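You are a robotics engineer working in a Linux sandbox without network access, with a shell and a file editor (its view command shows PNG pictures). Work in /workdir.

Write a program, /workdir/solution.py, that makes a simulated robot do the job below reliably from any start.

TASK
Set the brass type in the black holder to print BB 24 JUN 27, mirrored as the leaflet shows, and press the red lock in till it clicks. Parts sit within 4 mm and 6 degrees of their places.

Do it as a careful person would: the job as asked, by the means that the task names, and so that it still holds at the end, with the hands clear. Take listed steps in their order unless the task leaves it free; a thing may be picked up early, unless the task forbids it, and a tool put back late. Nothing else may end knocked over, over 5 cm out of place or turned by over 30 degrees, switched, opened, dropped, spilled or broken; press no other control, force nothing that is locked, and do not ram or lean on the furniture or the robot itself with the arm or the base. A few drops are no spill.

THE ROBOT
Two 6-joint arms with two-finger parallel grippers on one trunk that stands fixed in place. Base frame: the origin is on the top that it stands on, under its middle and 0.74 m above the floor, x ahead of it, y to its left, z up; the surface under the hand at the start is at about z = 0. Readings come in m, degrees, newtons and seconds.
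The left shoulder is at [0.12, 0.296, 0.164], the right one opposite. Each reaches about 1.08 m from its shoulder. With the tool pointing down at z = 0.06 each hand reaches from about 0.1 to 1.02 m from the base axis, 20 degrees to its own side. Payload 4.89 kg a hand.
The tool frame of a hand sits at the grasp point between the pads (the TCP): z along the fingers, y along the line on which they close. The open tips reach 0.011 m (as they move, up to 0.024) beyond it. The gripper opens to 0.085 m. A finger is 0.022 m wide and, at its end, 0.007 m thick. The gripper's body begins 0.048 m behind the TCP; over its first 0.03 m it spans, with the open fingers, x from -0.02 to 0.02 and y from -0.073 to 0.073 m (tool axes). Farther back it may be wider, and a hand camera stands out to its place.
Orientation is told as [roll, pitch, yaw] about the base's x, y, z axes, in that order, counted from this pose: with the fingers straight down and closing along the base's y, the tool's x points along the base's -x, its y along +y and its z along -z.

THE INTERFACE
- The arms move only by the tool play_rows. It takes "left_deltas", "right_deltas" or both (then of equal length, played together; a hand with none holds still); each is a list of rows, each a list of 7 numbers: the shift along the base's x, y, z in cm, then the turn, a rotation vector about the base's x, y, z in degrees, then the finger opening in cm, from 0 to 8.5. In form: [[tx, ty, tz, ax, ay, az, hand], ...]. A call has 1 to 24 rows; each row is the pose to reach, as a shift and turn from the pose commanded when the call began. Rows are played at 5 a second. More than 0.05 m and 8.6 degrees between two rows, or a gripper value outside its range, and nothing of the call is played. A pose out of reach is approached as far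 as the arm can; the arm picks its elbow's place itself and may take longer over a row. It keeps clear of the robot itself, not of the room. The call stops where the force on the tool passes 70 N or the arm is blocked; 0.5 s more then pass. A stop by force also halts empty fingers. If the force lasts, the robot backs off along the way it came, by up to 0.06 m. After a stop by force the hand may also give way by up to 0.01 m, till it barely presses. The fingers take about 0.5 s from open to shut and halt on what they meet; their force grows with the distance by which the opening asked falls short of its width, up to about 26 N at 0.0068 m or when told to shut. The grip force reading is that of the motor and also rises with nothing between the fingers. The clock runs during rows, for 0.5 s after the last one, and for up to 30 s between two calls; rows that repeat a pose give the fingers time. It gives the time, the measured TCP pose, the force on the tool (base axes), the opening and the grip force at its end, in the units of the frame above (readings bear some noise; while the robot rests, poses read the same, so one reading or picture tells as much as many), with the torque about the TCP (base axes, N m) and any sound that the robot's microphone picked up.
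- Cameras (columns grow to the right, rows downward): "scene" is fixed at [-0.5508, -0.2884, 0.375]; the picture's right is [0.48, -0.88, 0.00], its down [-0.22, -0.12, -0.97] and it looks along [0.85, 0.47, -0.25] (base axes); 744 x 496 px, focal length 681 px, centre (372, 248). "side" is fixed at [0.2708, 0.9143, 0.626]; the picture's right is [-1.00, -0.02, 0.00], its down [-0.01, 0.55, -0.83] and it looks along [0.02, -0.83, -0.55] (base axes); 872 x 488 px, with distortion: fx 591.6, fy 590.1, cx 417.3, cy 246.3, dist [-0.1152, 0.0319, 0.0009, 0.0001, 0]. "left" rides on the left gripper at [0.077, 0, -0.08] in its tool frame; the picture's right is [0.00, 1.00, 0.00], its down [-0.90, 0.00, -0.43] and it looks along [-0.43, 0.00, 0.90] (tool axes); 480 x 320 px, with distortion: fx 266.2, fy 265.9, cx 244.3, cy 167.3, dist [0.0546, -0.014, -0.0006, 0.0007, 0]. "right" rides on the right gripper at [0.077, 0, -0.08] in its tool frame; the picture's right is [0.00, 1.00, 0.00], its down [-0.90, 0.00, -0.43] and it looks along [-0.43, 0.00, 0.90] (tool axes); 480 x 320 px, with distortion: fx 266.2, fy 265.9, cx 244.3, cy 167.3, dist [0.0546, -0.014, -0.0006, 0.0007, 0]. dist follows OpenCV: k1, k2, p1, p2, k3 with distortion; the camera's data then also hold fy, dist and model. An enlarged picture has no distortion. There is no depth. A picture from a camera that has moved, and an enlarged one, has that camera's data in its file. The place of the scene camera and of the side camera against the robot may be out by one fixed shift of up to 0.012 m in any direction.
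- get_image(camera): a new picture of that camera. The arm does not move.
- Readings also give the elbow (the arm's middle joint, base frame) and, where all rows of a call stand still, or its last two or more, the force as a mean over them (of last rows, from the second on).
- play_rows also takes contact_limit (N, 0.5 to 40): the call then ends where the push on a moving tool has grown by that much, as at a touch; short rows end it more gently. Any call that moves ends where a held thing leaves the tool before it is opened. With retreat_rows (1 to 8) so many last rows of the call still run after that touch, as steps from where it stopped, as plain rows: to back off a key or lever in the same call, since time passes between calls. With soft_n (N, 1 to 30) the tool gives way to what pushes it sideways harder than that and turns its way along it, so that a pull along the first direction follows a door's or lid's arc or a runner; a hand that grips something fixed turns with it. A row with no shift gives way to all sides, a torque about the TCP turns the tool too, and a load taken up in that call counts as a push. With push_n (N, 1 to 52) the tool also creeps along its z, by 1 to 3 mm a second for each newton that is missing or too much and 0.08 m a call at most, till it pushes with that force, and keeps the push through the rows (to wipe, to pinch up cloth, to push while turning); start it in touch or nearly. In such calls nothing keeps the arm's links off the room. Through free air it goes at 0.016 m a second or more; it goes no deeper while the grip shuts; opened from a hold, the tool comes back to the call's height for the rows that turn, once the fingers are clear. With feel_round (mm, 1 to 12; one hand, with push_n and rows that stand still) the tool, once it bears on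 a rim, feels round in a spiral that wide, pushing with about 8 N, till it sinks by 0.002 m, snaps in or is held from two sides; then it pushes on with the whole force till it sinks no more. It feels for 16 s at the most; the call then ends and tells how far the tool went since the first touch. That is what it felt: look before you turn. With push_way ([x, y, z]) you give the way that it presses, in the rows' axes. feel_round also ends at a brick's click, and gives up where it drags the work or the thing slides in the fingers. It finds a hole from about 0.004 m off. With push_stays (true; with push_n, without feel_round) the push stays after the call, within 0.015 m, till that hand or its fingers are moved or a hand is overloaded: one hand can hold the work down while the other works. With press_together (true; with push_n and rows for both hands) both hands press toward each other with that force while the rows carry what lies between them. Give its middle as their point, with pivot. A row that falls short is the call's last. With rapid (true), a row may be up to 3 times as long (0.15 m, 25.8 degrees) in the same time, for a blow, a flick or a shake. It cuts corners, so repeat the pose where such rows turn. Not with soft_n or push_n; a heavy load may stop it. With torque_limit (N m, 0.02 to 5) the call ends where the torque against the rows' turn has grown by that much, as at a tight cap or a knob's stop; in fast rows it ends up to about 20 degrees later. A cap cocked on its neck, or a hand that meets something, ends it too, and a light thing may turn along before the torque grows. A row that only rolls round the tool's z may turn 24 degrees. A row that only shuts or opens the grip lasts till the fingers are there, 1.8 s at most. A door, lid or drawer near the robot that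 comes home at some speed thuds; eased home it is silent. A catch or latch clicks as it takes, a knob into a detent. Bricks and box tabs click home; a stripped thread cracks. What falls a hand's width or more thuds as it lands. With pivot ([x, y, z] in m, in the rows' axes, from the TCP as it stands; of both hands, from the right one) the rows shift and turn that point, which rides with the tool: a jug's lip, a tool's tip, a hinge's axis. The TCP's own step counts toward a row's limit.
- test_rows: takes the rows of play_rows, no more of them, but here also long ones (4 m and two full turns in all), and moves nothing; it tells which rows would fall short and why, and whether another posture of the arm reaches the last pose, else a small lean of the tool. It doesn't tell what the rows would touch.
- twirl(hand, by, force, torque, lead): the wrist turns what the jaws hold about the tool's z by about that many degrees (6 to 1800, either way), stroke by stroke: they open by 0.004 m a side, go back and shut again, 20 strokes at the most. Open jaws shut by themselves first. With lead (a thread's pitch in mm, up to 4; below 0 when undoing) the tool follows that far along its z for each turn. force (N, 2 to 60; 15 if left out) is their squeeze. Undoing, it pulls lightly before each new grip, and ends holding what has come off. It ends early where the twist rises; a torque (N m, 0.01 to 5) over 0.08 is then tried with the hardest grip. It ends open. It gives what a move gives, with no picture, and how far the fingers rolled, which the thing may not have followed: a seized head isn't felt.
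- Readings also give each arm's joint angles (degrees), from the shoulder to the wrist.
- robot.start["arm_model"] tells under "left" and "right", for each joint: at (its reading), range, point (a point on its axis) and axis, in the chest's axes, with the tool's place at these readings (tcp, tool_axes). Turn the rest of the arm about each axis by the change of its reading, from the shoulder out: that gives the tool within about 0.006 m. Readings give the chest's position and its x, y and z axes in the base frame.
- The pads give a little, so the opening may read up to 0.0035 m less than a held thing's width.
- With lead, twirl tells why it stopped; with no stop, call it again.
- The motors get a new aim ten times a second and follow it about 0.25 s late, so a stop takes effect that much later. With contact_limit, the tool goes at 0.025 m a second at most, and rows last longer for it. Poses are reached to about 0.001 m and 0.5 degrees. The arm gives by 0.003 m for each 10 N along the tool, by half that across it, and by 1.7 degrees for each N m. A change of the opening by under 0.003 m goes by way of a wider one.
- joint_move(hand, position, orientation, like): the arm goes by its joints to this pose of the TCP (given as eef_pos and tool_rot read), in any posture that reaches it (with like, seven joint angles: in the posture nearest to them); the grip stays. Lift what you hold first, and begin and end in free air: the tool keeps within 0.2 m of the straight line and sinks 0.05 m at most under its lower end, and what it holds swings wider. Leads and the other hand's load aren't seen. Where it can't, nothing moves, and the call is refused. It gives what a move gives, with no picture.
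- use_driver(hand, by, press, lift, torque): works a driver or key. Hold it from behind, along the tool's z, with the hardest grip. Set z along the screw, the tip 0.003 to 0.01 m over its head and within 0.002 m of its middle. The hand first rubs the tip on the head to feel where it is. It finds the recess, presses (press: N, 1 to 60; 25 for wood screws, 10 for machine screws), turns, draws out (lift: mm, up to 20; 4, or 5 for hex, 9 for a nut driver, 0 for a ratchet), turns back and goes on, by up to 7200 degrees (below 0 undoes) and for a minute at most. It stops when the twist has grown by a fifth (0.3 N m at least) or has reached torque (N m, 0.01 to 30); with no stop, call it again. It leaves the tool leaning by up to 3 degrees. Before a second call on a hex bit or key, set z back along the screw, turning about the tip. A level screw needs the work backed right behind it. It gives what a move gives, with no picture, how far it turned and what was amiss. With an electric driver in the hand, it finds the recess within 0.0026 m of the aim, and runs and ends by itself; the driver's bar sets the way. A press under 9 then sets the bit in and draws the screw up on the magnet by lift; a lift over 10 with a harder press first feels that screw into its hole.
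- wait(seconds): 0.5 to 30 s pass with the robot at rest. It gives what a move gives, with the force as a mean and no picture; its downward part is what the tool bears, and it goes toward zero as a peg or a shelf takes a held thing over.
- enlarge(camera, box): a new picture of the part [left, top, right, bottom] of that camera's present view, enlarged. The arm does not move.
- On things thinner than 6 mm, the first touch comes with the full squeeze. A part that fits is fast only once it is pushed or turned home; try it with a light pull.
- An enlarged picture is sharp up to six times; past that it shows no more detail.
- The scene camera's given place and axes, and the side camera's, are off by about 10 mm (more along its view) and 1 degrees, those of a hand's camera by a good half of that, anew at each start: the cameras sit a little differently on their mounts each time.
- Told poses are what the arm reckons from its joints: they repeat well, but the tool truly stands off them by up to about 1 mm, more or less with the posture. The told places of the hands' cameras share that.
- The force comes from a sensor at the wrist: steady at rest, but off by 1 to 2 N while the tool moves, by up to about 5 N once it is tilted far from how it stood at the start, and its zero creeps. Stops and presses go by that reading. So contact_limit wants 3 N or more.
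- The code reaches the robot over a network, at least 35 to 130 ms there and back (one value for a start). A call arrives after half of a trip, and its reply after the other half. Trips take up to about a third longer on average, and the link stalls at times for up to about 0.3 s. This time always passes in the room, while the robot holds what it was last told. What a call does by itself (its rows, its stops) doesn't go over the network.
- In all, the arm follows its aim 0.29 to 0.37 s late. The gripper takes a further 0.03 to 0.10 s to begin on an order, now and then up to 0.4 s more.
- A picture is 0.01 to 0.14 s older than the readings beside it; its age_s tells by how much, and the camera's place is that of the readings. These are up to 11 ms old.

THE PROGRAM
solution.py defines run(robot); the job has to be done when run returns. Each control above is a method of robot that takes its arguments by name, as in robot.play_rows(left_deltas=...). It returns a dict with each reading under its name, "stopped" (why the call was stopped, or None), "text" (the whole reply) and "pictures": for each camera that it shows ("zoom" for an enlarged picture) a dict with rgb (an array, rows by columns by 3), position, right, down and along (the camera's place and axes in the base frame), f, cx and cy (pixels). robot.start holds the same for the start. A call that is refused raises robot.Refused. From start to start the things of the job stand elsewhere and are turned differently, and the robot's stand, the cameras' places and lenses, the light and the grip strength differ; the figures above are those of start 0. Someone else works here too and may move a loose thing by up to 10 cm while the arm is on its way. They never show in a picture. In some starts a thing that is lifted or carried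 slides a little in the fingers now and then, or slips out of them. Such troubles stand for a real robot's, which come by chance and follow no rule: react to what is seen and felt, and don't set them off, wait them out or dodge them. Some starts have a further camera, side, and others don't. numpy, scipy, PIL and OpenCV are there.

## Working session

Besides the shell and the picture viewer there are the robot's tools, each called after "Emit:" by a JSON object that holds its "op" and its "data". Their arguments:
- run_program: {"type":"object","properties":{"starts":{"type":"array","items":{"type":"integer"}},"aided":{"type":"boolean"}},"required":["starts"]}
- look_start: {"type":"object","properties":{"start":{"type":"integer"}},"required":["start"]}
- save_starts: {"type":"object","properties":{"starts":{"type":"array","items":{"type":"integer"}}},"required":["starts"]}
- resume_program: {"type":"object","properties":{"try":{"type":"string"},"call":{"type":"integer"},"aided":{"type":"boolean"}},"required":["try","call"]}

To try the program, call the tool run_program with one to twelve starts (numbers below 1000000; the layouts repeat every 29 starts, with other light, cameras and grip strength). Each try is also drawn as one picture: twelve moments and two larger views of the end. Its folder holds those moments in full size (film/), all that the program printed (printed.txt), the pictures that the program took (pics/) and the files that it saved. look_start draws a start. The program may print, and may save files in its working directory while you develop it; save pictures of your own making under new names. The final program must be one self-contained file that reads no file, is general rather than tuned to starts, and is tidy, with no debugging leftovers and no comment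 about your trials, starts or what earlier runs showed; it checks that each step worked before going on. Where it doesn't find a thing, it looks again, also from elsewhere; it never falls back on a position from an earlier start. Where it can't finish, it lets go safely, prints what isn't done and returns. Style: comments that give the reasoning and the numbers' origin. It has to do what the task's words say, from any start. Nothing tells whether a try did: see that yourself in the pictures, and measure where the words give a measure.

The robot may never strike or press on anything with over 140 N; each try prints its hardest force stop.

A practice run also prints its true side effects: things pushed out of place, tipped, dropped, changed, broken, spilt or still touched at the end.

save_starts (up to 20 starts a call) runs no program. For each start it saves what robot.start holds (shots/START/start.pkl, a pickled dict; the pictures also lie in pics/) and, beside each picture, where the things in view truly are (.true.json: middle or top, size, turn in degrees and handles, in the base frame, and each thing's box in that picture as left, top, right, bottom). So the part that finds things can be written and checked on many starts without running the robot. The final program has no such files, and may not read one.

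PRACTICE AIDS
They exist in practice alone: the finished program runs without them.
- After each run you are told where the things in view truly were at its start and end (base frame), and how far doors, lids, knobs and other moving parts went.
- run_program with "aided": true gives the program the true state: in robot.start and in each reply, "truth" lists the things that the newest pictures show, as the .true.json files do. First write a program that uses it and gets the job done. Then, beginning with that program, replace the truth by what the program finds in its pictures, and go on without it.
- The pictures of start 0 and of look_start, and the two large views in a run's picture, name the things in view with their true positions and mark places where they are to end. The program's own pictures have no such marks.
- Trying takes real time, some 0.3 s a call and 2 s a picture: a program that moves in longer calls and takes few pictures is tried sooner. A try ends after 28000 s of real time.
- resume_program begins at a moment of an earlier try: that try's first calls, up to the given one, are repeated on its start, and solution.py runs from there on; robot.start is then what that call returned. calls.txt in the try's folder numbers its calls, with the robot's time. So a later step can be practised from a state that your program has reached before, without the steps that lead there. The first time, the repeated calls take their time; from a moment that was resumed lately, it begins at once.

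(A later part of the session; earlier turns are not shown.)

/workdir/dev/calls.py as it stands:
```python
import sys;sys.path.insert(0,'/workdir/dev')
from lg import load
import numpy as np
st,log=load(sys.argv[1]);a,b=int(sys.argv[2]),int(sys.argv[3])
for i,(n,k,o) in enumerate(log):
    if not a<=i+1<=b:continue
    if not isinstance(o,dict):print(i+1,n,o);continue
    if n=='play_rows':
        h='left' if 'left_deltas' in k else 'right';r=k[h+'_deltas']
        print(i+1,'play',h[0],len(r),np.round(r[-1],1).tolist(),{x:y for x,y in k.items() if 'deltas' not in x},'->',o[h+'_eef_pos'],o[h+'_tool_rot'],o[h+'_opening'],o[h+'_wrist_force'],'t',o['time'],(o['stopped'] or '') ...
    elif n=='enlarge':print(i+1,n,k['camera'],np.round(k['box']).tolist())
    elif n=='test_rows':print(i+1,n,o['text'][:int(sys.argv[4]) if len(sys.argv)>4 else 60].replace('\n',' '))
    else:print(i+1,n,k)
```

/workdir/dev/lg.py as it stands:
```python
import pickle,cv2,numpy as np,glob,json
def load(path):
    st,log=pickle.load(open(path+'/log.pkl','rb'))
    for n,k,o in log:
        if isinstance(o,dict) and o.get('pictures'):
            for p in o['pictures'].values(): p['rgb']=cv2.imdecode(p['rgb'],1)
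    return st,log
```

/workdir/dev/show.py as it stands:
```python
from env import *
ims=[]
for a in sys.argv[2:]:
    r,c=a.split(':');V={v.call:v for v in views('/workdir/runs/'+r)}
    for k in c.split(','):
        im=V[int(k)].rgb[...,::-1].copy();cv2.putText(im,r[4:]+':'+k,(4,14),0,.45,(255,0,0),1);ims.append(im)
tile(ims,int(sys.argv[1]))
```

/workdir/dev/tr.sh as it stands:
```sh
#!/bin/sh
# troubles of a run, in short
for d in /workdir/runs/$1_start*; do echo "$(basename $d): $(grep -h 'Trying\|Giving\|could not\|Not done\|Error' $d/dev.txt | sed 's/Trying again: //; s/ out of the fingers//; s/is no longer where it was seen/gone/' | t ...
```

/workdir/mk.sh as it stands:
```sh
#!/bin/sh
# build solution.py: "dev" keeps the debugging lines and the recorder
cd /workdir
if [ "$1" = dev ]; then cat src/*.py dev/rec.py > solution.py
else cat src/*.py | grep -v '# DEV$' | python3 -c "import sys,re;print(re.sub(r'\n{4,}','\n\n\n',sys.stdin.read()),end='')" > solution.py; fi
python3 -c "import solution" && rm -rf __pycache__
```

```bash
cd /workdir && ./mk.sh; dev/tr.sh 044 900; echo; grep -v 'refind\|  held\|unread \[\]\|evidence\|stands\|beside' runs/044_start79/dev.txt | sed -n '/CHAOS/,$p' | cut -c1-125 | grep -v '  at \|  holder\|fallen [A-Za-z0-9]* [0-9] \[' | head -150
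```

```text
044_start73: [126] dropped 2. [278] 4 gone. [308] dropped 4. [421] 4 gone. [483] 4 gone. [574] dropped 2. [681] dropped BB. [721] BB gone. [779] BB gone. [898] dropped lock. 
044_start74: [123] dropped 2. [229] dropped JUN. [295] JUN gone. [550] dropped 4. [691] dropped 2. [753] 2 gone. [849] dropped BB. [912] BB gone. 
044_start75: [123] dropped 2. [321] dropped 4. [448] dropped 2. [557] dropped BB. [671] dropped lock. 
044_start76: [128] dropped 2. [304] dropped 4. [429] dropped 2. [535] dropped BB. [650] dropped lock. [691] lock gone. 
044_start77: [117] 2 slipped. [145] dropped 2. [187] 2 gone. [284] dropped JUN. [403] dropped 2. [452] 2 slipped. [493] 2 slipped. [593] BB slipped. [626] dropped BB. [667] BB gone. [853] dropped lock. [978] lock gone. 
044_start79: [122] dropped 2. [221] JUN slipped. [332] dropped 2. [492] BB slipped. [619] BB slipped. [665] the fingers did not come down beside BB. [709] the fingers did not come down beside BB. [753] the fingers did not come down beside BB. [797] the fingers did not come down beside BB. [841] the fingers did not come down beside BB. [885] the fingers did not come down beside BB. [929] the fingers did not come down beside BB. [973] the fingers did not come down beside BB. [1017] the fingers did not come down beside BB. [1061] the fingers did not come down beside BB. [1105] the fingers did not come down beside BB. [1149] the fingers did not come down beside BB. [1193] the fingers did not come down beside BB. [1297] BB gone. [1328] dropped BB. [1382] Giving up: too many steps have failed. [1385] Not done: still to be set are BB, lock. 

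[120] CHAOS 2 ([1.71, -0.39, 27.43], [-0.0, -0.0, -0.0])
[122] Trying again: dropped 2.
[123] search ['2']
[128]   unread [(False, [323.0, -54.0])]
[150]   fallen 2 ([324.2, -45.46, 29.48], [-69.46, 69.0, -69.0]) [1.   0.01 0.  ]
[156] pick 2 right 4 6.8 0.026 3
[166] aside ([400.0, -60.0, 14.0], [-29.58, 110.4, -110.4]) 3
[174] pick 2 right 1 0.79 0.016 3
[184] aside ([400.0, -60.0, 13.0], [-0.0, -0.0, -150.0]) 3
[192] pick 2 right 0 0.0 0.028 3
[207]   down ([1.6, 0.46, 0.07], [-0.22, -0.04, -0.11]) [ 0.9 -0.7  0.8] True
[208]   slid ([1.19, 0.45, 0.06], [-0.22, -0.24, -0.01]) [ 1.  -3.6  0.5] False
[212] pick JUN right 0 0.0 0.028 3
[221] Trying again: JUN slipped out of the fingers.
[223] search ['JUN']
[228]   unread [(False, [387.0, -139.0])]
[250]   fallen JUN ([387.33, -141.14, 17.4], [-27.78, -97.18, 103.8]) [-0.64 -0.76  0.12]
[257] pick JUN right 1 0.79 0.044 3
[266] aside ([400.0, -80.0, 13.0], [0.0, 0.0, 150.0]) 3
[274] pick JUN right 0 0.0 0.028 3
[290]   down ([2.67, -0.15, 0.07], [0.06, -0.19, -0.07]) [ 0.9  0.3 -1.9] True
[291]   slid ([-0.03, -0.26, 0.17], [0.06, -0.19, -0.17]) [ 1.7 -0.6 -2.2] False
[295] pick 4 right 0 0.0 0.028 3
[310]   down ([2.22, 0.19, -0.44], [-0.33, -0.04, -0.27]) [ 0.7 -0.6  1.2] True
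[311]   slid ([0.51, 0.26, -0.43], [0.17, -0.04, 0.22]) [ 0.4 -0.9  0.1] False
[317] pick 2 left 0 0.0 0.028 3
[330] CHAOS 2 ([3.69, -2.58, 25.04], [0.0, -0.0, 0.0])
[332] Trying again: dropped 2.
[333] search ['2']
[338]   unread [(False, [324.0, -122.0])]
[363]   fallen 2 ([324.24, -123.61, 33.83], [-47.72, 48.89, -84.52]) [ 0.88 -0.05  0.48]
[372] pick 2 right 4 6.8 0.0362 3
[383] as held ([399.43, -105.88, 37.83], [-118.85, 132.45, 3.25])
[389] search ['2']
[394]   unread [(False, [402.0, -99.0])]
[417]   fallen 2 ([401.47, -96.95, 13.22], [-66.3, 73.73, -73.73]) [ 0.99 -0.11  0.  ]
[426] pick 2 right 2 0.0 0.016 3
[436] aside ([400.0, -100.0, 14.0], [-29.58, 110.4, -110.4]) 3
[444] pick 2 right 1 0.79 0.016 3
[454] aside ([400.0, -120.0, 13.0], [0.0, 0.0, 150.0]) 3
[462] pick 2 right 0 0.0 0.028 3
[477]   down ([1.84, -0.54, -0.24], [-0.18, -0.07, -0.27]) [ 1.3 -0.6  1.3] True
[478]   slid ([0.29, 0.1, -0.15], [-0.28, -0.17, -0.17]) [-0.7 -2.7  0.7] False
[482] pick BB right 0 0.0 0.028 3
[492] Trying again: BB slipped out of the fingers.
[494] search ['BB']
[499]   unread [(False, [323.0, -159.0])]
[530]   fallen BB ([324.66, -148.76, 33.46], [-45.56, 43.61, -76.97]) [0.84 0.06 0.53]
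[540] pick BB right 4 6.8 0.0369 3
[549] as held ([399.79, -115.19, 36.59], [130.76, -123.2, 0.04])
[555] search ['BB']
[560]   unread [(False, [410.0, -122.0])]
[580]   fallen BB ([408.43, -120.3, 13.32], [-71.49, 65.73, -65.73]) [1.   0.08 0.  ]
[590] pick BB right 2 0.0 0.03 3
[600] aside ([400.0, -120.0, 14.0], [-87.75, 23.51, -23.51]) 3
[608] pick BB right 1 0.79 0.03 3
[618] aside ([400.0, -100.0, 13.0], [0.0, 0.0, 0.0]) 3
[619] Trying again: BB slipped out of the fingers.
[621] search ['BB']
[626]   unread [(False, [385.0, -167.0])]
[649]   fallen BB ([381.08, -168.65, 15.91], [-112.03, -124.68, 21.63]) [-0.31 -0.06 -0.95]
[659] pick BB right 2 0.79 0.03 3
[666] search ['BB']
[671]   unread [(False, [383.0, -171.0])]
[693]   fallen BB ([380.99, -168.6, 15.94], [-111.67, -124.66, 20.91]) [-0.31 -0.05 -0.95]
[703] pick BB right 2 0.79 0.03 3
[710] search ['BB']
[715]   unread [(False, [382.0, -170.0])]
[737]   fallen BB ([381.15, -168.71, 15.87], [-111.47, -125.28, 21.08]) [-0.3  -0.06 -0.95]
[747] pick BB right 2 0.79 0.03 3
[754] search ['BB']
[759]   unread [(False, [382.0, -169.0])]
[781]   fallen BB ([380.99, -168.6, 15.82], [-110.99, -125.22, 21.26]) [-0.31 -0.06 -0.95]
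[791] pick BB right 2 0.79 0.03 3
[798] search ['BB']
[803]   unread [(False, [380.0, -167.0])]
[825]   fallen BB ([381.01, -168.69, 15.71], [-111.44, -125.18, 21.75]) [-0.31 -0.06 -0.95]
[835] pick BB right 2 0.79 0.03 3
[842] search ['BB']
[847]   unread [(False, [381.0, -171.0])]
[869]   fallen BB ([381.05, -168.68, 15.92], [-111.69, -124.71, 20.55]) [-0.31 -0.05 -0.95]
[879] pick BB right 2 0.79 0.03 3
[886] search ['BB']
[891]   unread [(False, [381.0, -171.0])]
[913]   fallen BB ([381.12, -168.66, 15.98], [-111.46, -124.57, 21.14]) [-0.31 -0.05 -0.95]
[923] pick BB right 2 0.79 0.03 3
[930] search ['BB']
[935]   unread [(False, [382.0, -170.0])]
[957]   fallen BB ([381.08, -168.68, 15.87], [-111.61, -124.84, 21.06]) [-0.31 -0.05 -0.95]
[967] pick BB right 2 0.79 0.03 3
[974] search ['BB']
[979]   unread [(False, [382.0, -169.0])]
[1001]   fallen BB ([380.97, -168.68, 15.79], [-111.71, -124.78, 21.61]) [-0.31 -0.06 -0.95]
[1011] pick BB right 2 0.79 0.03 3
[1018] search ['BB']
[1023]   unread [(False, [381.0, -170.0])]
[1045]   fallen BB ([381.01, -168.63, 15.84], [-111.59, -124.37, 21.48]) [-0.31 -0.05 -0.95]
[1055] pick BB right 2 0.79 0.03 3
[1062] search ['BB']
[1067]   unread [(False, [378.0, -172.0])]
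[1089]   fallen BB ([380.96, -168.6, 15.94], [-110.92, -124.51, 21.66]) [-0.32 -0.05 -0.95]
[1099] pick BB right 2 0.79 0.03 3
[1106] search ['BB']
[1111]   unread [(False, [380.0, -169.0])]
[1133]   fallen BB ([381.14, -168.74, 15.88], [-111.69, -124.8, 21.83]) [-0.31 -0.06 -0.95]
[1143] pick BB right 2 0.79 0.03 3
[1150] search ['BB']
[1155]   unread [(False, [382.0, -171.0])]
[1177]   fallen BB ([380.95, -168.58, 15.84], [-111.51, -124.68, 21.29]) [-0.31 -0.05 -0.95]
[1187] pick BB right 2 0.79 0.03 3
[1194] search ['BB']
[1199]   unread [(False, [383.0, -169.0])]
[1221]   fallen BB ([380.99, -168.82, 15.76], [-111.2, -125.65, 21.31]) [-0.3  -0.06 -0.95]
[1231] pick BB right 2 0.79 0.03 3
[1268] aside ([400.0, -160.0, 14.0], [-87.75, -23.51, 23.51]) 3
[1276] pick BB right 1 0.79 0.03 5
[1287] aside ([400.0, -120.0, 13.0], [0.0, 0.0, 30.0]) 3
[1295] pick BB right 0 0.0 0.028 3
[1297] Trying again: BB is no longer where it was seen.
[1298] search ['BB']
[1303]   found BB ([400.67, -119.46, 12.55], [0.18, -0.06, 119.77])
[1313] pick BB right 0 0.0 0.028 3
[1326] CHAOS BB ([1.2, 5.73, 22.24], [-0.0, 0.0, -0.0])
[1328] Trying again: dropped BB.
[1329] search ['BB']
[1334]   unread [(False, [330.0, -147.0])]
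[1357]   fallen BB ([328.57, -145.23, 33.54], [28.16, -25.91, -87.42]) [-0.57 -0.02  0.82]
[1367] pick BB right 4 6.8 0.0378 3
[1376] as held ([400.16, -119.93, 36.56], [125.99, -127.07, 0.47])
[1382] Traceback (most recent call last):
  File "solution.py", line 1869, in run
    typesetter.set_row()
    ~~~~~~~~~~~~~~~~~~^^
  File "solution.py", line 1843, in set_row
    raise Lost("too many steps have failed")
<run_path>.Lost: too many steps have failed

[1382] Giving up: too many steps have failed.
[1385] Not done: still to be set are BB, lock.
```

```bash
cd /workdir && sed -n '/^\[649\]/,/^\[760\]/p' runs/044_start79/dev.txt | cut -c1-170; grep 'beside (' runs/044_start79/dev.txt | sed -n '14,30p'; python3 dev/calls.py runs/044_start79 659 666 | cut -c1-330; cd dev; python3 show.py 4 044_start79:625,044_start79:626,044_start79:661,044_start79:662,044_start79:665,044_start79:709,044_start79:753,044_start79:797 2>&1 | tail -3
```

```text
[649]   fallen BB 7 [0.41, 0.41, 0.59, 0.59, 0.68]
[649]   evidence [0.0, 0.0, 0.4, 0.35, 0.0, 0.0, 0.4, 0.35] 0.4
[649]   fallen BB ([381.08, -168.65, 15.91], [-112.03, -124.68, 21.63]) [-0.31 -0.06 -0.95]
[652]   holder 1.0 ([-0.25, 0.02, -0.08], [-0.0, 0.01, -0.04])
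[653]   refind 7 0.92 0.95 ([1.13, -0.89, 0.51], [-0.14, 0.24, 0.34])
[653]   at 7 ([1.13, -0.89, 0.51], [-0.14, 0.24, 0.34]) 785.2
[654]   refind 2 0.93 0.91 ([1.16, -0.51, 0.38], [-0.12, -0.04, 0.23])
[654]   at 2 ([1.16, -0.51, 0.38], [-0.12, -0.04, 0.23]) 785.2
[655]   refind JUN 0.95 0.83 ([0.49, -0.92, 0.06], [-0.14, -0.1, -0.11])
[655]   at JUN ([0.49, -0.92, 0.06], [-0.14, -0.1, -0.11]) 785.2
[656]   refind 4 0.94 0.86 ([0.23, -0.32, 0.03], [0.01, -0.0, -0.18])
[656]   at 4 ([0.23, -0.32, 0.03], [0.01, -0.0, -0.18]) 785.2
[657]   refind 2 0.93 0.89 ([0.38, -0.14, -0.02], [0.01, -0.3, 0.16])
[657]   at 2 ([0.38, -0.14, -0.02], [0.01, -0.3, 0.16]) 785.2
[658]   refind BB score 0.42 BB
[659] pick BB right 2 0.79 0.03 3
[661]   refind BB 0.93 0.8 ([-0.73, 7.41, 3.12], [-0.85, 0.8, -1.01])
[662]   unread []
[665]   refind BB 0.72 0.83 ([0.07, 13.92, -4.91], [0.0, 0.25, -0.53])
[665]   beside ([13.2, 0.26, -6.86], [0.53, -0.05, -0.12]) z -5.5
[665] Trying again: the fingers did not come down beside BB.
[666] search ['BB']
[671]   unread [(False, [383.0, -171.0])]
[693]   fallen BB 7 [0.42, 0.42, 0.58, 0.58, 0.7]
[693]   evidence [0.0, 0.0, 0.41, 0.35, 0.0, 0.0, 0.41, 0.35] 0.41
[693]   fallen BB ([380.99, -168.6, 15.94], [-111.67, -124.66, 20.91]) [-0.31 -0.05 -0.95]
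[696]   holder 1.0 ([-0.17, -0.33, -0.17], [0.0, 0.01, -0.03])
[697]   refind 7 0.93 0.97 ([0.52, -0.42, 0.59], [-0.12, 0.3, 0.02])
[697]   at 7 ([0.52, -0.42, 0.59], [-0.12, 0.3, 0.02]) 833.8
[698]   refind 2 0.93 0.92 ([0.64, 0.05, -0.18], [0.05, 0.01, 0.11])
[698]   at 2 ([0.64, 0.05, -0.18], [0.05, 0.01, 0.11]) 833.8
[699]   refind JUN 0.93 0.84 ([0.25, -0.54, 0.07], [-0.11, 0.15, -0.1])
[699]   at JUN ([0.25, -0.54, 0.07], [-0.11, 0.15, -0.1]) 833.8
[700]   refind 4 0.94 0.87 ([0.1, 0.15, -0.28], [0.08, -0.01, -0.16])
[700]   at 4 ([0.1, 0.15, -0.28], [0.08, -0.01, -0.16]) 833.8
[701]   refind 2 0.95 0.91 ([0.11, -0.06, 0.63], [-0.08, -0.26, 0.06])
[701]   at 2 ([0.11, -0.06, 0.63], [-0.08, -0.26, 0.06]) 833.8
[702]   refind BB score 0.42 BB
[703] pick BB right 2 0.79 0.03 3
[705]   refind BB 0.93 0.78 ([-0.75, 7.82, 2.53], [-0.69, 0.45, -0.82])
[706]   unread []
[709]   refind BB 0.73 0.94 ([-1.62, 11.52, -4.13], [0.0, 0.19, -0.75])
[709]   beside ([11.68, 1.8, -5.21], [0.74, 0.03, 0.45]) z -5.0
[709] Trying again: the fingers did not come down beside BB.
[710] search ['BB']
[715]   unread [(False, [382.0, -170.0])]
[737]   fallen BB 7 [0.4, 0.4, 0.57, 0.57, 0.68]
[737]   evidence [0.0, 0.0, 0.4, 0.35, 0.0, 0.0, 0.4, 0.35] 0.4
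[737]   fallen BB ([381.15, -168.71, 15.87], [-111.47, -125.28, 21.08]) [-0.3  -0.06 -0.95]
[740]   holder 1.0 ([0.01, -0.41, 0.01], [0.01, 0.02, -0.03])
[741]   refind 7 0.93 0.97 ([0.54, -0.37, 0.24], [-0.13, 0.28, 0.21])
[741]   at 7 ([0.54, -0.37, 0.24], [-0.13, 0.28, 0.21]) 882.2
[742]   refind 2 0.93 0.93 ([0.59, 0.08, -0.27], [0.07, -0.06, 0.14])
[742]   at 2 ([0.59, 0.08, -0.27], [0.07, -0.06, 0.14]) 882.2
[743]   refind JUN 0.94 0.83 ([0.01, -0.31, -0.69], [0.13, 0.22, -0.13])
[743]   at JUN ([0.01, -0.31, -0.69], [0.13, 0.22, -0.13]) 882.2
[744]   refind 4 0.95 0.89 ([-0.08, 0.09, -0.33], [0.04, 0.04, -0.19])
[744]   at 4 ([-0.08, 0.09, -0.33], [0.04, 0.04, -0.19]) 882.2
[745]   refind 2 0.95 0.9 ([-0.01, 0.02, 0.27], [-0.09, -0.21, -0.02])
[745]   at 2 ([-0.01, 0.02, 0.27], [-0.09, -0.21, -0.02]) 882.2
[746]   refind BB score 0.43 BB
[747] pick BB right 2 0.79 0.03 3
[749]   refind BB 0.93 0.78 ([-0.71, 7.59, 2.92], [-0.57, 0.71, -0.31])
[750]   unread []
[753]   refind BB 0.72 0.91 ([-2.12, 13.65, -4.8], [0.0, 0.21, -0.89])
[753]   beside ([12.92, 2.78, -5.81], [1.03, 0.17, 0.66]) z -5.3
[753] Trying again: the fingers did not come down beside BB.
[754] search ['BB']
[759]   unread [(False, [382.0, -169.0])]
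[781]   fallen BB 7 [0.37, 0.37, 0.58, 0.58, 0.65]
[781]   evidence [0.0, 0.0, 0.4, 0.35, 0.0, 0.0, 0.4, 0.35] 0.4
[781]   fallen BB ([380.99, -168.6, 15.82], [-110.99, -125.22, 21.26]) [-0.31 -0.06 -0.95]
[784]   holder 1.0 ([-0.39, -0.59, -0.16], [-0.01, 0.02, 0.17])
[785]   refind 7 0.93 0.96 ([0.57, 0.07, 0.32], [-0.04, 0.31, -0.14])
[785]   at 7 ([0.57, 0.07, 0.32], [-0.04, 0.31, -0.14]) 930.6
[786]   refind 2 0.92 0.91 ([1.03, 0.12, 0.41], [-0.08, -0.04, 0.04])
[786]   at 2 ([1.03, 0.12, 0.41], [-0.08, -0.04, 0.04]) 930.6
[787]   refind JUN 0.95 0.84 ([0.47, -0.39, 0.2], [-0.16, 0.08, -0.31])
[787]   at JUN ([0.47, -0.39, 0.2], [-0.16, 0.08, -0.31]) 930.6
[788]   refind 4 0.94 0.86 ([0.26, 0.23, -0.26], [0.09, 0.0, -0.25])
[788]   at 4 ([0.26, 0.23, -0.26], [0.09, 0.0, -0.25]) 930.6
[789]   refind 2 0.94 0.92 ([0.3, -0.02, 0.64], [-0.13, -0.28, -0.1])
[789]   at 2 ([0.3, -0.02, 0.64], [-0.13, -0.28, -0.1]) 930.6
[790]   refind BB score 0.42 BB
[791] pick BB right 2 0.79 0.03 3
[793]   refind BB 0.93 0.78 ([-0.7, 7.47, 2.5], [-0.87, 0.56, -0.08])
[794]   unread []
[797]   refind BB 0.73 0.93 ([-1.96, 13.56, -4.49], [0.02, 0.1, -1.97])
[797]   beside ([12.59, 3.28, -6.87], [1.36, -0.08, 1.26]) z -5.3
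[797] Trying again: the fingers did not come down beside BB.
[798] search ['BB']
[803]   unread [(False, [380.0, -167.0])]
[825]   fallen BB 7 [0.39, 0.39, 0.58, 0.58, 0.67]
[825]   evidence [0.0, 0.0, 0.4, 0.35, 0.0, 0.0, 0.4, 0.35] 0.4
[825]   fallen BB ([381.01, -168.69, 15.71], [-111.44, -125.18, 21.75]) [-0.31 -0.06 -0.95]
[828]   holder 1.0 ([0.08, -0.49, -0.3], [0.01, 0.01, -0.02])
[829]   refind 7 0.92 0.96 ([0.43, -0.23, 0.3], [-0.06, 0.28, 0.2])
[829]   at 7 ([0.43, -0.23, 0.3], [-0.06, 0.28, 0.2]) 978.6
[830]   refind 2 0.93 0.92 ([0.66, 0.13, -0.21], [0.03, 0.01, 0.16])
[830]   at 2 ([0.66, 0.13, -0.21], [0.03, 0.01, 0.16]) 978.6
[831]   refind JUN 0.93 0.83 ([0.23, -0.43, -0.12], [-0.03, 0.12, -0.14])
[831]   at JUN ([0.23, -0.43, -0.12], [-0.03, 0.12, -0.14]) 978.6
[832]   refind 4 0.94 0.87 ([0.08, 0.06, 0.03], [0.04, -0.03, -0.08])
[832]   at 4 ([0.08, 0.06, 0.03], [0.04, -0.03, -0.08]) 978.6
[833]   refind 2 0.95 0.89 ([0.11, 0.0, 0.66], [-0.03, -0.21, -0.06])
[833]   at 2 ([0.11, 0.0, 0.66], [-0.03, -0.21, -0.06]) 978.6
[834]   refind BB score 0.43 BB
[835] pick BB right 2 0.79 0.03 3
[837]   refind BB 0.93 0.78 ([-0.56, 7.59, 2.71], [-0.88, 0.88, -0.41])
[838]   unread []
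[841]   refind BB 0.72 0.94 ([-1.91, 13.17, -4.64], [0.0, 0.33, -1.08])
[841]   beside ([12.59, 2.37, -6.3], [1.2, -0.07, 0.64]) z -5.4
[841] Trying again: the fingers did not come down beside BB.
[842] search ['BB']
[847]   unread [(False, [381.0, -171.0])]
[869]   fallen BB 7 [0.39, 0.39, 0.59, 0.59, 0.68]
[869]   evidence [0.0, 0.0, 0.4, 0.35, 0.0, 0.0, 0.4, 0.35] 0.41
[869]   fallen BB ([381.05, -168.68, 15.92], [-111.69, -124.71, 20.55]) [-0.31 -0.05 -0.95]
[872]   holder 1.0 ([-0.17, -0.33, -0.34], [0.01, 0.01, 0.02])
[873]   refind 7 0.92 0.95 ([0.36, -0.17, 0.02], [-0.03, 0.33, 0.03])
[873]   at 7 ([0.36, -0.17, 0.02], [-0.03, 0.33, 0.03]) 1026.5
[874]   refind 2 0.93 0.91 ([0.69, 0.05, -0.19], [0.04, -0.0, 0.16])
[874]   at 2 ([0.69, 0.05, -0.19], [0.04, -0.0, 0.16]) 1026.5
[875]   refind JUN 0.93 0.84 ([0.21, -0.48, -0.14], [-0.01, 0.23, -0.2])
[875]   at JUN ([0.21, -0.48, -0.14], [-0.01, 0.23, -0.2]) 1026.5
[876]   refind 4 0.93 0.88 ([0.14, 0.13, -0.25], [0.09, -0.02, -0.31])
[876]   at 4 ([0.14, 0.13, -0.25], [0.09, -0.02, -0.31]) 1026.5
[877]   refind 2 0.95 0.87 ([0.15, -0.1, 0.67], [-0.08, -0.19, -0.02])
[877]   at 2 ([0.15, -0.1, 0.67], [-0.08, -0.19, -0.02]) 1026.5
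[878]   refind BB score 0.43 BB
[879] pick BB right 2 0.79 0.03 3
[881]   refind BB 0.93 0.81 ([-0.62, 7.48, 3.17], [-0.55, 0.26, -0.77])
[882]   unread []
[885]   refind BB 0.72 0.91 ([-1.99, 13.68, -4.92], [0.0, 0.17, -0.82])
[885]   beside ([13.37, 2.1, -6.78], [0.69, -0.03, 0.61]) z -5.4
[885] Trying again: the fingers did not come down beside BB.
[886] search ['BB']
[891]   unread [(False, [381.0, -171.0])]
[913]   fallen BB 7 [0.42, 0.42, 0.58, 0.58, 0.68]
[913]   evidence [0.0, 0.0, 0.41, 0.36, 0.0, 0.0, 0.41, 0.36] 0.41
[913]   fallen BB ([381.12, -168.66, 15.98], [-111.46, -124.57, 21.14]) [-0.31 -0.05 -0.95]
[916]   holder 1.0 ([-0.15, -0.5, -0.27], [0.01, 0.02, -0.05])
[917]   refind 7 0.93 0.97 ([0.4, -0.13, -0.03], [-0.03, 0.32, 0.03])
[917]   at 7 ([0.4, -0.13, -0.03], [-0.03, 0.32, 0.03]) 1074.3
[918]   refind 2 0.93 0.9 ([0.82, 0.06, 0.11], [-0.07, -0.0, 0.23])
[918]   at 2 ([0.82, 0.06, 0.11], [-0.07, -0.0, 0.23]) 1074.3
[919]   refind JUN 0.93 0.83 ([0.25, -0.3, -0.08], [-0.04, 0.13, -0.13])
[919]   at JUN ([0.25, -0.3, -0.08], [-0.04, 0.13, -0.13]) 1074.3
[920]   refind 4 0.93 0.87 ([0.2, 0.32, -0.28], [0.07, -0.01, -0.25])
[920]   at 4 ([0.2, 0.32, -0.28], [0.07, -0.01, -0.25]) 1074.3
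[921]   refind 2 0.94 0.92 ([0.22, 0.13, 0.74], [0.01, -0.18, -0.17])
[921]   at 2 ([0.22, 0.13, 0.74], [0.01, -0.18, -0.17]) 1074.3
[922]   refind BB score 0.42 BB
[923] pick BB right 2 0.79 0.03 3
[925]   refind BB 0.93 0.8 ([-0.39, 7.36, 3.18], [-0.87, 0.45, -0.76])
[926]   unread []
[929]   refind BB 0.72 0.93 ([-2.0, 14.03, -4.97], [0.02, -0.04, -1.85])
[929]   beside ([13.15, 2.72, -6.19], [1.42, 0.14, 1.29]) z -5.5
[929] Trying again: the fingers did not come down beside BB.
[930] search ['BB']
[935]   unread [(False, [382.0, -170.0])]
[957]   fallen BB 7 [0.41, 0.41, 0.59, 0.59, 0.66]
[957]   evidence [0.0, 0.0, 0.4, 0.36, 0.0, 0.0, 0.4, 0.36] 0.4
[957]   fallen BB ([381.08, -168.68, 15.87], [-111.61, -124.84, 21.06]) [-0.31 -0.05 -0.95]
[960]   holder 1.0 ([-0.26, -0.08, -0.23], [0.01, 0.02, -0.0])
[961]   refind 7 0.93 0.96 ([0.39, -0.14, 0.02], [-0.06, 0.34, 0.06])
[961]   at 7 ([0.39, -0.14, 0.02], [-0.06, 0.34, 0.06]) 1122.5
[962]   refind 2 0.93 0.92 ([0.71, 0.12, -0.19], [0.06, -0.0, 0.22])
[962]   at 2 ([0.71, 0.12, -0.19], [0.06, -0.0, 0.22]) 1122.5
[963]   refind JUN 0.94 0.84 ([0.27, -0.43, -0.17], [0.01, 0.19, -0.19])
[963]   at JUN ([0.27, -0.43, -0.17], [0.01, 0.19, -0.19]) 1122.5
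[964]   refind 4 0.93 0.86 ([0.15, 0.15, -0.31], [0.07, 0.06, -0.22])
[964]   at 4 ([0.15, 0.15, -0.31], [0.07, 0.06, -0.22]) 1122.5
[965]   refind 2 0.95 0.92 ([0.18, -0.08, 0.63], [-0.09, -0.19, -0.04])
[965]   at 2 ([0.18, -0.08, 0.63], [-0.09, -0.19, -0.04]) 1122.5
[966]   refind BB score 0.42 BB
[967] pick BB right 2 0.79 0.03 3
[969]   refind BB 0.92 0.76 ([-1.04, 8.1, 2.54], [-0.75, 0.42, -0.59])
[970]   unread []
[973]   refind BB 0.73 0.94 ([-1.55, 12.35, -4.4], [0.0, 0.3, -0.98])
[973]   beside ([12.21, 2.57, -5.32], [1.06, 0.18, 0.39]) z -5.1
[973] Trying again: the fingers did not come down beside BB.
[974] search ['BB']
[979]   unread [(False, [382.0, -169.0])]
[1001]   fallen BB 7 [0.42, 0.42, 0.59, 0.59, 0.7]
[1001]   evidence [0.0, 0.0, 0.4, 0.35, 0.0, 0.0, 0.4, 0.35] 0.4
[1001]   fallen BB ([380.97, -168.68, 15.79], [-111.71, -124.78, 21.61]) [-0.31 -0.06 -0.95]
[1004]   holder 1.0 ([-0.08, -0.16, -0.25], [0.01, 0.01, 0.01])
[1005]   refind 7 0.93 0.95 ([0.42, -0.22, 0.02], [-0.05, 0.29, 0.2])
[1005]   at 7 ([0.42, -0.22, 0.02], [-0.05, 0.29, 0.2]) 1170.9
[1006]   refind 2 0.93 0.91 ([0.76, 0.02, -0.22], [0.04, 0.02, 0.02])
[1006]   at 2 ([0.76, 0.02, -0.22], [0.04, 0.02, 0.02]) 1170.9
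[1007]   refind JUN 0.94 0.83 ([0.3, -0.45, -0.27], [0.04, 0.19, -0.15])
[1007]   at JUN ([0.3, -0.45, -0.27], [0.04, 0.19, -0.15]) 1170.9
[1008]   refind 4 0.93 0.85 ([0.29, 0.04, -0.2], [0.05, -0.11, -0.24])
[1008]   at 4 ([0.29, 0.04, -0.2], [0.05, -0.11, -0.24]) 1170.9
[1009]   refind 2 0.95 0.92 ([0.22, -0.1, 0.64], [-0.13, -0.23, -0.14])
[1009]   at 2 ([0.22, -0.1, 0.64], [-0.13, -0.23, -0.14]) 1170.9
[1010]   refind BB score 0.42 BB
[1011] pick BB right 2 0.79 0.03 3
[1013]   refind BB 0.94 0.79 ([-0.72, 7.07, 2.57], [-0.8, 0.69, -0.73])
[1014]   unread []
[1017]   refind BB 0.72 0.88 ([-0.18, 12.63, -4.51], [0.0, 0.29, -0.63])
[1017]   beside ([12.39, 0.3, -5.5], [0.73, -0.18, 0.27]) z -5.0
[1017] Trying again: the fingers did not come down beside BB.
[1018] search ['BB']
[1023]   unread [(False, [381.0, -170.0])]
[1045]   fallen BB 7 [0.41, 0.41, 0.58, 0.58, 0.69]
[1045]   evidence [0.0, 0.0, 0.4, 0.35, 0.0, 0.0, 0.4, 0.35] 0.4
[1045]   fallen BB ([381.01, -168.63, 15.84], [-111.59, -124.37, 21.48]) [-0.31 -0.05 -0.95]
[1048]   holder 1.0 ([-0.56, -0.18, -0.51], [0.02, 0.03, -0.04])
[1049]   refind 7 0.93 0.96 ([1.08, -0.42, 0.63], [-0.11, 0.29, 0.16])
[1049]   at 7 ([1.08, -0.42, 0.63], [-0.11, 0.29, 0.16]) 1218.8
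[1050]   refind 2 0.93 0.89 ([1.25, -0.0, -0.18], [0.11, -0.02, 0.23])
[1050]   at 2 ([1.25, -0.0, -0.18], [0.11, -0.02, 0.23]) 1218.8
[1051]   refind JUN 0.94 0.87 ([0.63, -0.42, -0.59], [0.19, 0.27, -0.15])
[1051]   at JUN ([0.63, -0.42, -0.59], [0.19, 0.27, -0.15]) 1218.8
[1052]   refind 4 0.95 0.85 ([0.58, -0.29, 0.39], [-0.06, -0.04, -0.04])
[1052]   at 4 ([0.58, -0.29, 0.39], [-0.06, -0.04, -0.04]) 1218.8
[1053]   refind 2 0.95 0.92 ([0.66, -0.12, 0.38], [-0.05, -0.24, 0.0])
[1053]   at 2 ([0.66, -0.12, 0.38], [-0.05, -0.24, 0.0]) 1218.8
[1054]   refind BB score 0.42 BB
[1055] pick BB right 2 0.79 0.03 3
[1057]   refind BB 0.93 0.69 ([-0.69, 7.95, 3.33], [-0.09, 0.64, -1.45])
[1058]   unread []
[1061]   refind BB 0.75 0.78 ([-0.28, 16.48, -5.13], [-0.0, 0.1, -0.17])
[1061]   beside ([15.44, 0.53, -7.61], [0.11, 0.09, 0.22]) z -7.0
[1061] Trying again: the fingers did not come down beside BB.
[1062] search ['BB']
[1067]   unread [(False, [378.0, -172.0])]
[1089]   fallen BB 7 [0.39, 0.39, 0.57, 0.57, 0.65]
[1089]   evidence [0.0, 0.0, 0.4, 0.35, 0.0, 0.0, 0.4, 0.35] 0.4
[1089]   fallen BB ([380.96, -168.6, 15.94], [-110.92, -124.51, 21.66]) [-0.32 -0.05 -0.95]
[1092]   holder 1.0 ([0.07, -0.44, -0.38], [0.01, 0.0, -0.02])
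[1093]   refind 7 0.93 0.98 ([0.51, -0.33, 0.57], [-0.12, 0.28, 0.06])
[1093]   at 7 ([0.51, -0.33, 0.57], [-0.12, 0.28, 0.06]) 1266.3
[1094]   refind 2 0.93 0.92 ([0.73, 0.01, 0.13], [-0.05, 0.01, 0.07])
[1094]   at 2 ([0.73, 0.01, 0.13], [-0.05, 0.01, 0.07]) 1266.3
[1095]   refind JUN 0.93 0.82 ([0.21, -0.37, -0.14], [0.02, 0.09, -0.19])
[1095]   at JUN ([0.21, -0.37, -0.14], [0.02, 0.09, -0.19]) 1266.3
[1096]   refind 4 0.94 0.86 ([0.04, 0.09, 0.04], [0.03, 0.03, -0.18])
[1096]   at 4 ([0.04, 0.09, 0.04], [0.03, 0.03, -0.18]) 1266.3
[1097]   refind 2 0.95 0.92 ([0.18, 0.02, 0.64], [-0.1, -0.24, -0.12])
[1097]   at 2 ([0.18, 0.02, 0.64], [-0.1, -0.24, -0.12]) 1266.3
[1098]   refind BB score 0.42 BB
[1099] pick BB right 2 0.79 0.03 3
[1101]   refind BB 0.94 0.74 ([-0.72, 7.98, 3.54], [0.34, 0.46, -1.25])
[1102]   unread []
[1105]   refind BB 0.77 0.74 ([-0.35, 17.81, -5.31], [-0.0, 0.07, -0.12])
[1105]   beside ([16.47, 0.43, -8.73], [0.32, -0.26, -0.03]) z -7.7
[1105] Trying again: the fingers did not come down beside BB.
[1106] search ['BB']
[1111]   unread [(False, [380.0, -169.0])]
[1133]   fallen BB 7 [0.42, 0.42, 0.59, 0.59, 0.7]
[1133]   evidence [0.0, 0.0, 0.41, 0.36, 0.0, 0.0, 0.41, 0.36] 0.41
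[1133]   fallen BB ([381.14, -168.74, 15.88], [-111.69, -124.8, 21.83]) [-0.31 -0.06 -0.95]
[1136]   holder 1.0 ([-0.15, -0.18, -0.28], [0.01, 0.02, -0.05])
[1137]   refind 7 0.93 0.96 ([0.35, -0.15, 0.0], [-0.05, 0.3, 0.25])
[1137]   at 7 ([0.35, -0.15, 0.0], [-0.05, 0.3, 0.25]) 1314.0
[1138]   refind 2 0.93 0.9 ([0.67, 0.06, -0.16], [0.08, 0.0, 0.23])
[1138]   at 2 ([0.67, 0.06, -0.16], [0.08, 0.0, 0.23]) 1314.0
[1139]   refind JUN 0.93 0.82 ([0.28, -0.53, 0.03], [-0.08, 0.15, -0.12])
[1139]   at JUN ([0.28, -0.53, 0.03], [-0.08, 0.15, -0.12]) 1314.0
[1140]   refind 4 0.94 0.86 ([0.12, 0.09, -0.27], [0.07, -0.04, -0.01])
[1140]   at 4 ([0.12, 0.09, -0.27], [0.07, -0.04, -0.01]) 1314.0
[1141]   refind 2 0.95 0.91 ([0.13, -0.13, 0.69], [-0.07, -0.17, -0.2])
[1141]   at 2 ([0.13, -0.13, 0.69], [-0.07, -0.17, -0.2]) 1314.0
[1142]   refind BB score 0.42 BB
[1143] pick BB right 2 0.79 0.03 3
[1145]   refind BB 0.94 0.79 ([-0.67, 7.41, 2.86], [-0.77, 0.86, -0.76])
[1146]   unread []
[1149]   refind BB 0.74 0.91 ([-1.78, 13.77, -4.26], [0.0, 0.29, -0.93])
[1149]   beside ([12.46, 2.39, -7.06], [0.91, 0.21, 0.46]) z -5.9
[1149] Trying again: the fingers did not come down beside BB.
[1150] search ['BB']
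[1155]   unread [(False, [382.0, -171.0])]
[1177]   fallen BB 7 [0.41, 0.41, 0.59, 0.59, 0.7]
[1177]   evidence [0.0, 0.0, 0.4, 0.35, 0.0, 0.0, 0.4, 0.35] 0.4
[1177]   fallen BB ([380.95, -168.58, 15.84], [-111.51, -124.68, 21.29]) [-0.31 -0.05 -0.95]
[1180]   holder 1.0 ([-0.52, -0.25, -0.01], [0.01, 0.02, -0.03])
[1181]   refind 7 0.93 0.96 ([0.91, -0.47, 0.58], [-0.1, 0.24, 0.21])
[1181]   at 7 ([0.91, -0.47, 0.58], [-0.1, 0.24, 0.21]) 1361.4
[1182]   refind 2 0.93 0.92 ([1.09, -0.02, -0.19], [0.05, 0.01, 0.1])
[1182]   at 2 ([1.09, -0.02, -0.19], [0.05, 0.01, 0.1]) 1361.4
[1183]   refind JUN 0.95 0.83 ([0.57, -0.34, -0.49], [0.12, 0.22, -0.09])
[1183]   at JUN ([0.57, -0.34, -0.49], [0.12, 0.22, -0.09]) 1361.4
[1184]   refind 4 0.95 0.87 ([0.5, 0.08, -0.27], [0.05, -0.03, -0.09])
[1184]   at 4 ([0.5, 0.08, -0.27], [0.05, -0.03, -0.09]) 1361.4
[1185]   refind 2 0.95 0.91 ([0.62, 0.04, 0.35], [-0.03, -0.21, -0.11])
[1185]   at 2 ([0.62, 0.04, 0.35], [-0.03, -0.21, -0.11]) 1361.4
[1186]   refind BB score 0.43 BB
[1187] pick BB right 2 0.79 0.03 3
[1189]   refind BB 0.94 0.81 ([-1.11, 6.94, 2.89], [-0.87, 0.47, -0.59])
[1190]   unread []
[1193]   refind BB 0.71 0.96 ([2.16, 13.14, -4.77], [0.01, 0.39, 0.42])
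[1193]   beside ([12.55, -2.48, -6.3], [-0.0, -0.03, -0.63]) z -5.2
[1193] Trying again: the fingers did not come down beside BB.
[1194] search ['BB']
[1199]   unread [(False, [383.0, -169.0])]
[1221]   fallen BB 7 [0.43, 0.43, 0.59, 0.59, 0.68]
[1221]   evidence [0.0, 0.0, 0.4, 0.34, 0.0, 0.0, 0.4, 0.34] 0.4
[1221]   fallen BB ([380.99, -168.82, 15.76], [-111.2, -125.65, 21.31]) [-0.3  -0.06 -0.95]
[1224]   holder 1.0 ([-0.07, -0.24, -0.34], [0.0, 0.02, -0.04])
[1225]   refind 7 0.93 0.97 ([0.47, -0.09, 0.01], [-0.02, 0.31, 0.12])
[1225]   at 7 ([0.47, -0.09, 0.01], [-0.02, 0.31, 0.12]) 1408.6
[1226]   refind 2 0.93 0.92 ([0.76, 0.14, -0.2], [0.07, 0.01, 0.08])
[1226]   at 2 ([0.76, 0.14, -0.2], [0.07, 0.01, 0.08]) 1408.6
[1227]   refind JUN 0.95 0.82 ([0.42, -0.49, 0.16], [-0.14, 0.03, -0.08])
[1227]   at JUN ([0.42, -0.49, 0.16], [-0.14, 0.03, -0.08]) 1408.6
[1228]   refind 4 0.94 0.87 ([0.19, 0.23, -0.28], [0.05, 0.05, -0.18])
[1228]   at 4 ([0.19, 0.23, -0.28], [0.05, 0.05, -0.18]) 1408.6
[1229]   refind 2 0.95 0.89 ([0.21, 0.05, 0.62], [-0.12, -0.18, -0.1])
[1229]   at 2 ([0.21, 0.05, 0.62], [-0.12, -0.18, -0.1]) 1408.6
[1230]   refind BB score 0.42 BB
[1231] pick BB right 2 0.79 0.03 3
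[1233]   refind BB 0.93 0.78 ([-0.42, 7.69, 2.81], [-0.61, 0.85, -0.01])
[1234]   unread []
[1237]   refind BB 0.73 1.0 ([0.19, -1.06, -3.35], [0.01, 0.27, -0.26])
[1237]   beside ([1.93, -0.09, 2.93], [0.46, 0.07, -0.13]) z -2.4
[1268] aside ([400.0, -160.0, 14.0], [-87.75, -23.51, 23.51]) 3
[1270]   unread []
[1273]   stands ([-3.07, -0.08, 3.49], [0.03, 0.1, 0.07]) [ 1.4  0.5 -1.5]
[1276] pick BB right 1 0.79 0.03 5
[1279]   refind BB 0.95 0.77 ([0.29, 2.76, -0.9], [0.0, -0.32, 0.0])
[1280]   unread []
[1283]   refind BB 0.98 0.77 ([-0.47, -2.61, 0.26], [0.01, -0.45, -0.05])
[1283]   beside ([-1.56, -0.42, 2.5], [-0.56, 0.01, 0.3]) z -0.2
[1287] aside ([400.0, -120.0, 13.0], [0.0, 0.0, 30.0]) 3
[1289]   unread []
[1292]   stands ([1.09, -0.71, 1.63], [0.03, -0.1, -0.07]) [2.  0.4 2.3]
[1295] pick BB right 0 0.0 0.028 3
[1297]   refind BB score 0.44 4
[1297] Trying again: BB is no longer where it was seen.
[1298] search ['BB']
[1303]   found BB ([400.67, -119.46, 12.55], [0.18, -0.06, 119.77])
[1303]   unread []
[1306]   holder 1.0 ([-0.01, -0.04, -0.3], [0.0, 0.02, -0.01])
[1307]   refind 7 0.92 0.91 ([0.51, -0.34, 0.32], [-0.09, 0.26, 0.37])
[1307]   at 7 ([0.51, -0.34, 0.32], [-0.09, 0.26, 0.37]) 1481.3
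[1308]   refind 2 0.92 0.91 ([0.74, -0.32, 0.13], [-0.03, -0.0, 0.24])
[1308]   at 2 ([0.74, -0.32, 0.13], [-0.03, -0.0, 0.24]) 1481.3
[1309]   refind JUN 0.93 0.82 ([0.09, -0.5, -0.53], [0.15, 0.23, -0.14])
[1309]   at JUN ([0.09, -0.5, -0.53], [0.15, 0.23, -0.14]) 1481.3
[1310]   refind 4 0.95 0.87 ([-0.06, -0.35, 0.37], [-0.08, 0.02, -0.12])
[1310]   at 4 ([-0.06, -0.35, 0.37], [-0.08, 0.02, -0.12]) 1481.3
[1311]   refind 2 0.95 0.9 ([0.12, -0.06, -0.04], [-0.05, -0.36, 0.28])
[1311]   at 2 ([0.12, -0.06, -0.04], [-0.05, -0.36, 0.28]) 1481.3
[1312]   refind BB score 0.42 BB
[1313] pick BB right 0 0.0 0.028 3
[1315]   refind BB 0.86 0.95 ([0.27, 0.34, 0.62], [0.03, 0.32, 0.01])
[1316]   unread []
[1319]   refind BB 0.8 0.94 ([-0.01, 0.11, -0.53], [-0.1, -0.03, 0.0])
[1319]   beside ([-0.22, 0.21, -0.56], [-0.26, 0.03, 0.18]) z -0.4
[1324]   refind BB 0.81 0.93 ([1.86, 0.83, -3.06], [0.05, 0.39, -0.14])
[1324]   held ([2.14, -0.83, 28.01], [0.61, 0.07, -179.86])
[1325]   holder 0.98 ([0.05, 0.33, -0.17], [-0.01, -0.02, 0.0])
[1326] CHAOS BB ([1.2, 5.73, 22.24], [-0.0, 0.0, -0.0])
[1328] Trying again: dropped BB.
[1329] search ['BB']
[1334]   unread [(False, [330.0, -147.0])]
[1357]   fallen BB 7 [0.66, 0.71, 0.82, 0.95, 1.1]
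[1357]   evidence [0.0, 0.0, 0.94, 0.76, 0.0, 0.0, 0.24, 0.21] 0.94
[1357]   fallen BB ([328.57, -145.23, 33.54], [28.16, -25.91, -87.42]) [-0.57 -0.02  0.82]
[1360]   holder 1.0 ([-0.03, -0.5, -0.23], [0.01, 0.02, -0.04])
[1361]   refind 7 0.93 0.94 ([0.4, -0.12, 0.02], [-0.06, 0.3, 0.24])
[1361]   at 7 ([0.4, -0.12, 0.02], [-0.06, 0.3, 0.24]) 1543.5
[1362]   refind 2 0.93 0.9 ([0.7, 0.13, -0.19], [0.08, 0.0, 0.15])
[1362]   at 2 ([0.7, 0.13, -0.19], [0.08, 0.0, 0.15]) 1543.5
[1363]   refind JUN 0.94 0.83 ([0.31, -0.44, -0.0], [-0.03, 0.1, -0.13])
[1363]   at JUN ([0.31, -0.44, -0.0], [-0.03, 0.1, -0.13]) 1543.5
[1364]   refind 4 0.93 0.85 ([0.16, 0.11, 0.06], [0.02, -0.03, -0.08])
[1364]   at 4 ([0.16, 0.11, 0.06], [0.02, -0.03, -0.08]) 1543.5
[1365]   refind 2 0.94 0.93 ([0.19, 0.03, 0.7], [-0.08, -0.23, -0.11])
[1365]   at 2 ([0.19, 0.03, 0.7], [-0.08, -0.23, -0.11]) 1543.5
[1366]   refind BB 0.76 0.42 ([2.19, -2.51, 0.04], [0.07, -0.03, -8.85])
[1367] pick BB right 4 6.8 0.0378 3
[1369]   refind BB 0.85 0.83 ([0.85, 0.27, 0.27], [-0.49, -1.1, 0.07])
[1370]   unread []
[1373]   refind BB 0.65 0.67 ([-0.31, -0.18, -0.15], [-0.11, 0.22, -0.15])
[1373]   beside ([0.33, 0.07, -0.47], [0.01, 0.32, -0.11]) z 14.9
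[1376] as held ([400.16, -119.93, 36.56], [125.99, -127.07, 0.47])
[1380]   stands ([-0.05, -0.24, 0.66], [-0.07, 0.04, -0.08]) [ 1.1 -0.2 -1. ]
[1382] Traceback (most recent call last):
  File "solution.py", line 1869, in run
    typesetter.set_row()
    ~~~~~~~~~~~~~~~~~~^^
  File "solution.py", line 1843, in set_row
    raise Lost("too many steps have failed")
<run_path>.Lost: too many steps have failed

[1382] Giving up: too many steps have failed.
[1385] Not done: still to be set are BB, lock.
[468]   beside ([-0.14, 0.14, -0.29], [0.17, 0.27, 0.09]) z 0.1
[488]   beside ([0.59, 0.1, -0.48], [0.01, 0.13, 0.17]) z -0.8
[546]   beside ([0.27, 0.13, -0.19], [-0.1, 0.89, -0.17]) z 14.5
[596]   beside ([-0.28, 0.19, -1.08], [0.2, -0.14, -0.36]) z -0.5
[614]   beside ([1.34, -0.55, 0.25], [-0.23, 0.3, 0.21]) z -0.8
[665]   beside ([13.2, 0.26, -6.86], [0.53, -0.05, -0.12]) z -5.5
[709]   beside ([11.68, 1.8, -5.21], [0.74, 0.03, 0.45]) z -5.0
[753]   beside ([12.92, 2.78, -5.81], [1.03, 0.17, 0.66]) z -5.3
[797]   beside ([12.59, 3.28, -6.87], [1.36, -0.08, 1.26]) z -5.3
[841]   beside ([12.59, 2.37, -6.3], [1.2, -0.07, 0.64]) z -5.4
[885]   beside ([13.37, 2.1, -6.78], [0.69, -0.03, 0.61]) z -5.4
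[929]   beside ([13.15, 2.72, -6.19], [1.42, 0.14, 1.29]) z -5.5
[973]   beside ([12.21, 2.57, -5.32], [1.06, 0.18, 0.39]) z -5.1
[1017]   beside ([12.39, 0.3, -5.5], [0.73, -0.18, 0.27]) z -5.0
[1061]   beside ([15.44, 0.53, -7.61], [0.11, 0.09, 0.22]) z -7.0
[1105]   beside ([16.47, 0.43, -8.73], [0.32, -0.26, -0.03]) z -7.7
[1149]   beside ([12.46, 2.39, -7.06], [0.91, 0.21, 0.46]) z -5.9
659 test_rows every row is in reach
660 play r 4 [2.6, -6.9, -3.7, -0.1, -26.8, 6.8, 3.9] {} -> [0.3691, -0.1693, 0.0949] [-1.6, -26.4, 7.2] 0.0391 [0.6, 0.7, -0.8] t 788.1  
661 enlarge right [171.0, 91.0, 317.0, 188.0]
662 enlarge right [119.0, 30.0, 386.0, 208.0]
663 play r 1 [0.6, -0.1, 0.0, 1.2, -0.7, 0.7, 3.9] {} -> [0.3752, -0.17, 0.0952] [-0.7, -27.7, 7.2] 0.0391 [0.5, -0.4, -0.8] t 789.3  
664 play r 16 [-0.0, -0.0, -6.3, 0.0, 0.0, 0.0, 3.9] {'contact_limit': 4.0} -> [0.375, -0.1702, 0.0329] [-0.7, -27.6, 7.7] 0.0389 [-0.2, -0.1, -1.2] t 793.2  
665 enlarge right [156.0, 175.0, 324.0, 287.0]
666 play r 2 [0.0, 0.0, 6.3, -0.0, 0.0, -0.0, 3.9] {} -> [0.3752, -0.17, 0.0949] [-0.7, -27.7, 7.7] 0.0391 [0.9, 0.3, -1.6] t 794.4  
    r,c=a.split(':');V={v.call:v for v in views('/workdir/runs/'+r)}
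    ^^^
ValueError: too many values to unpack (expected 2)
```

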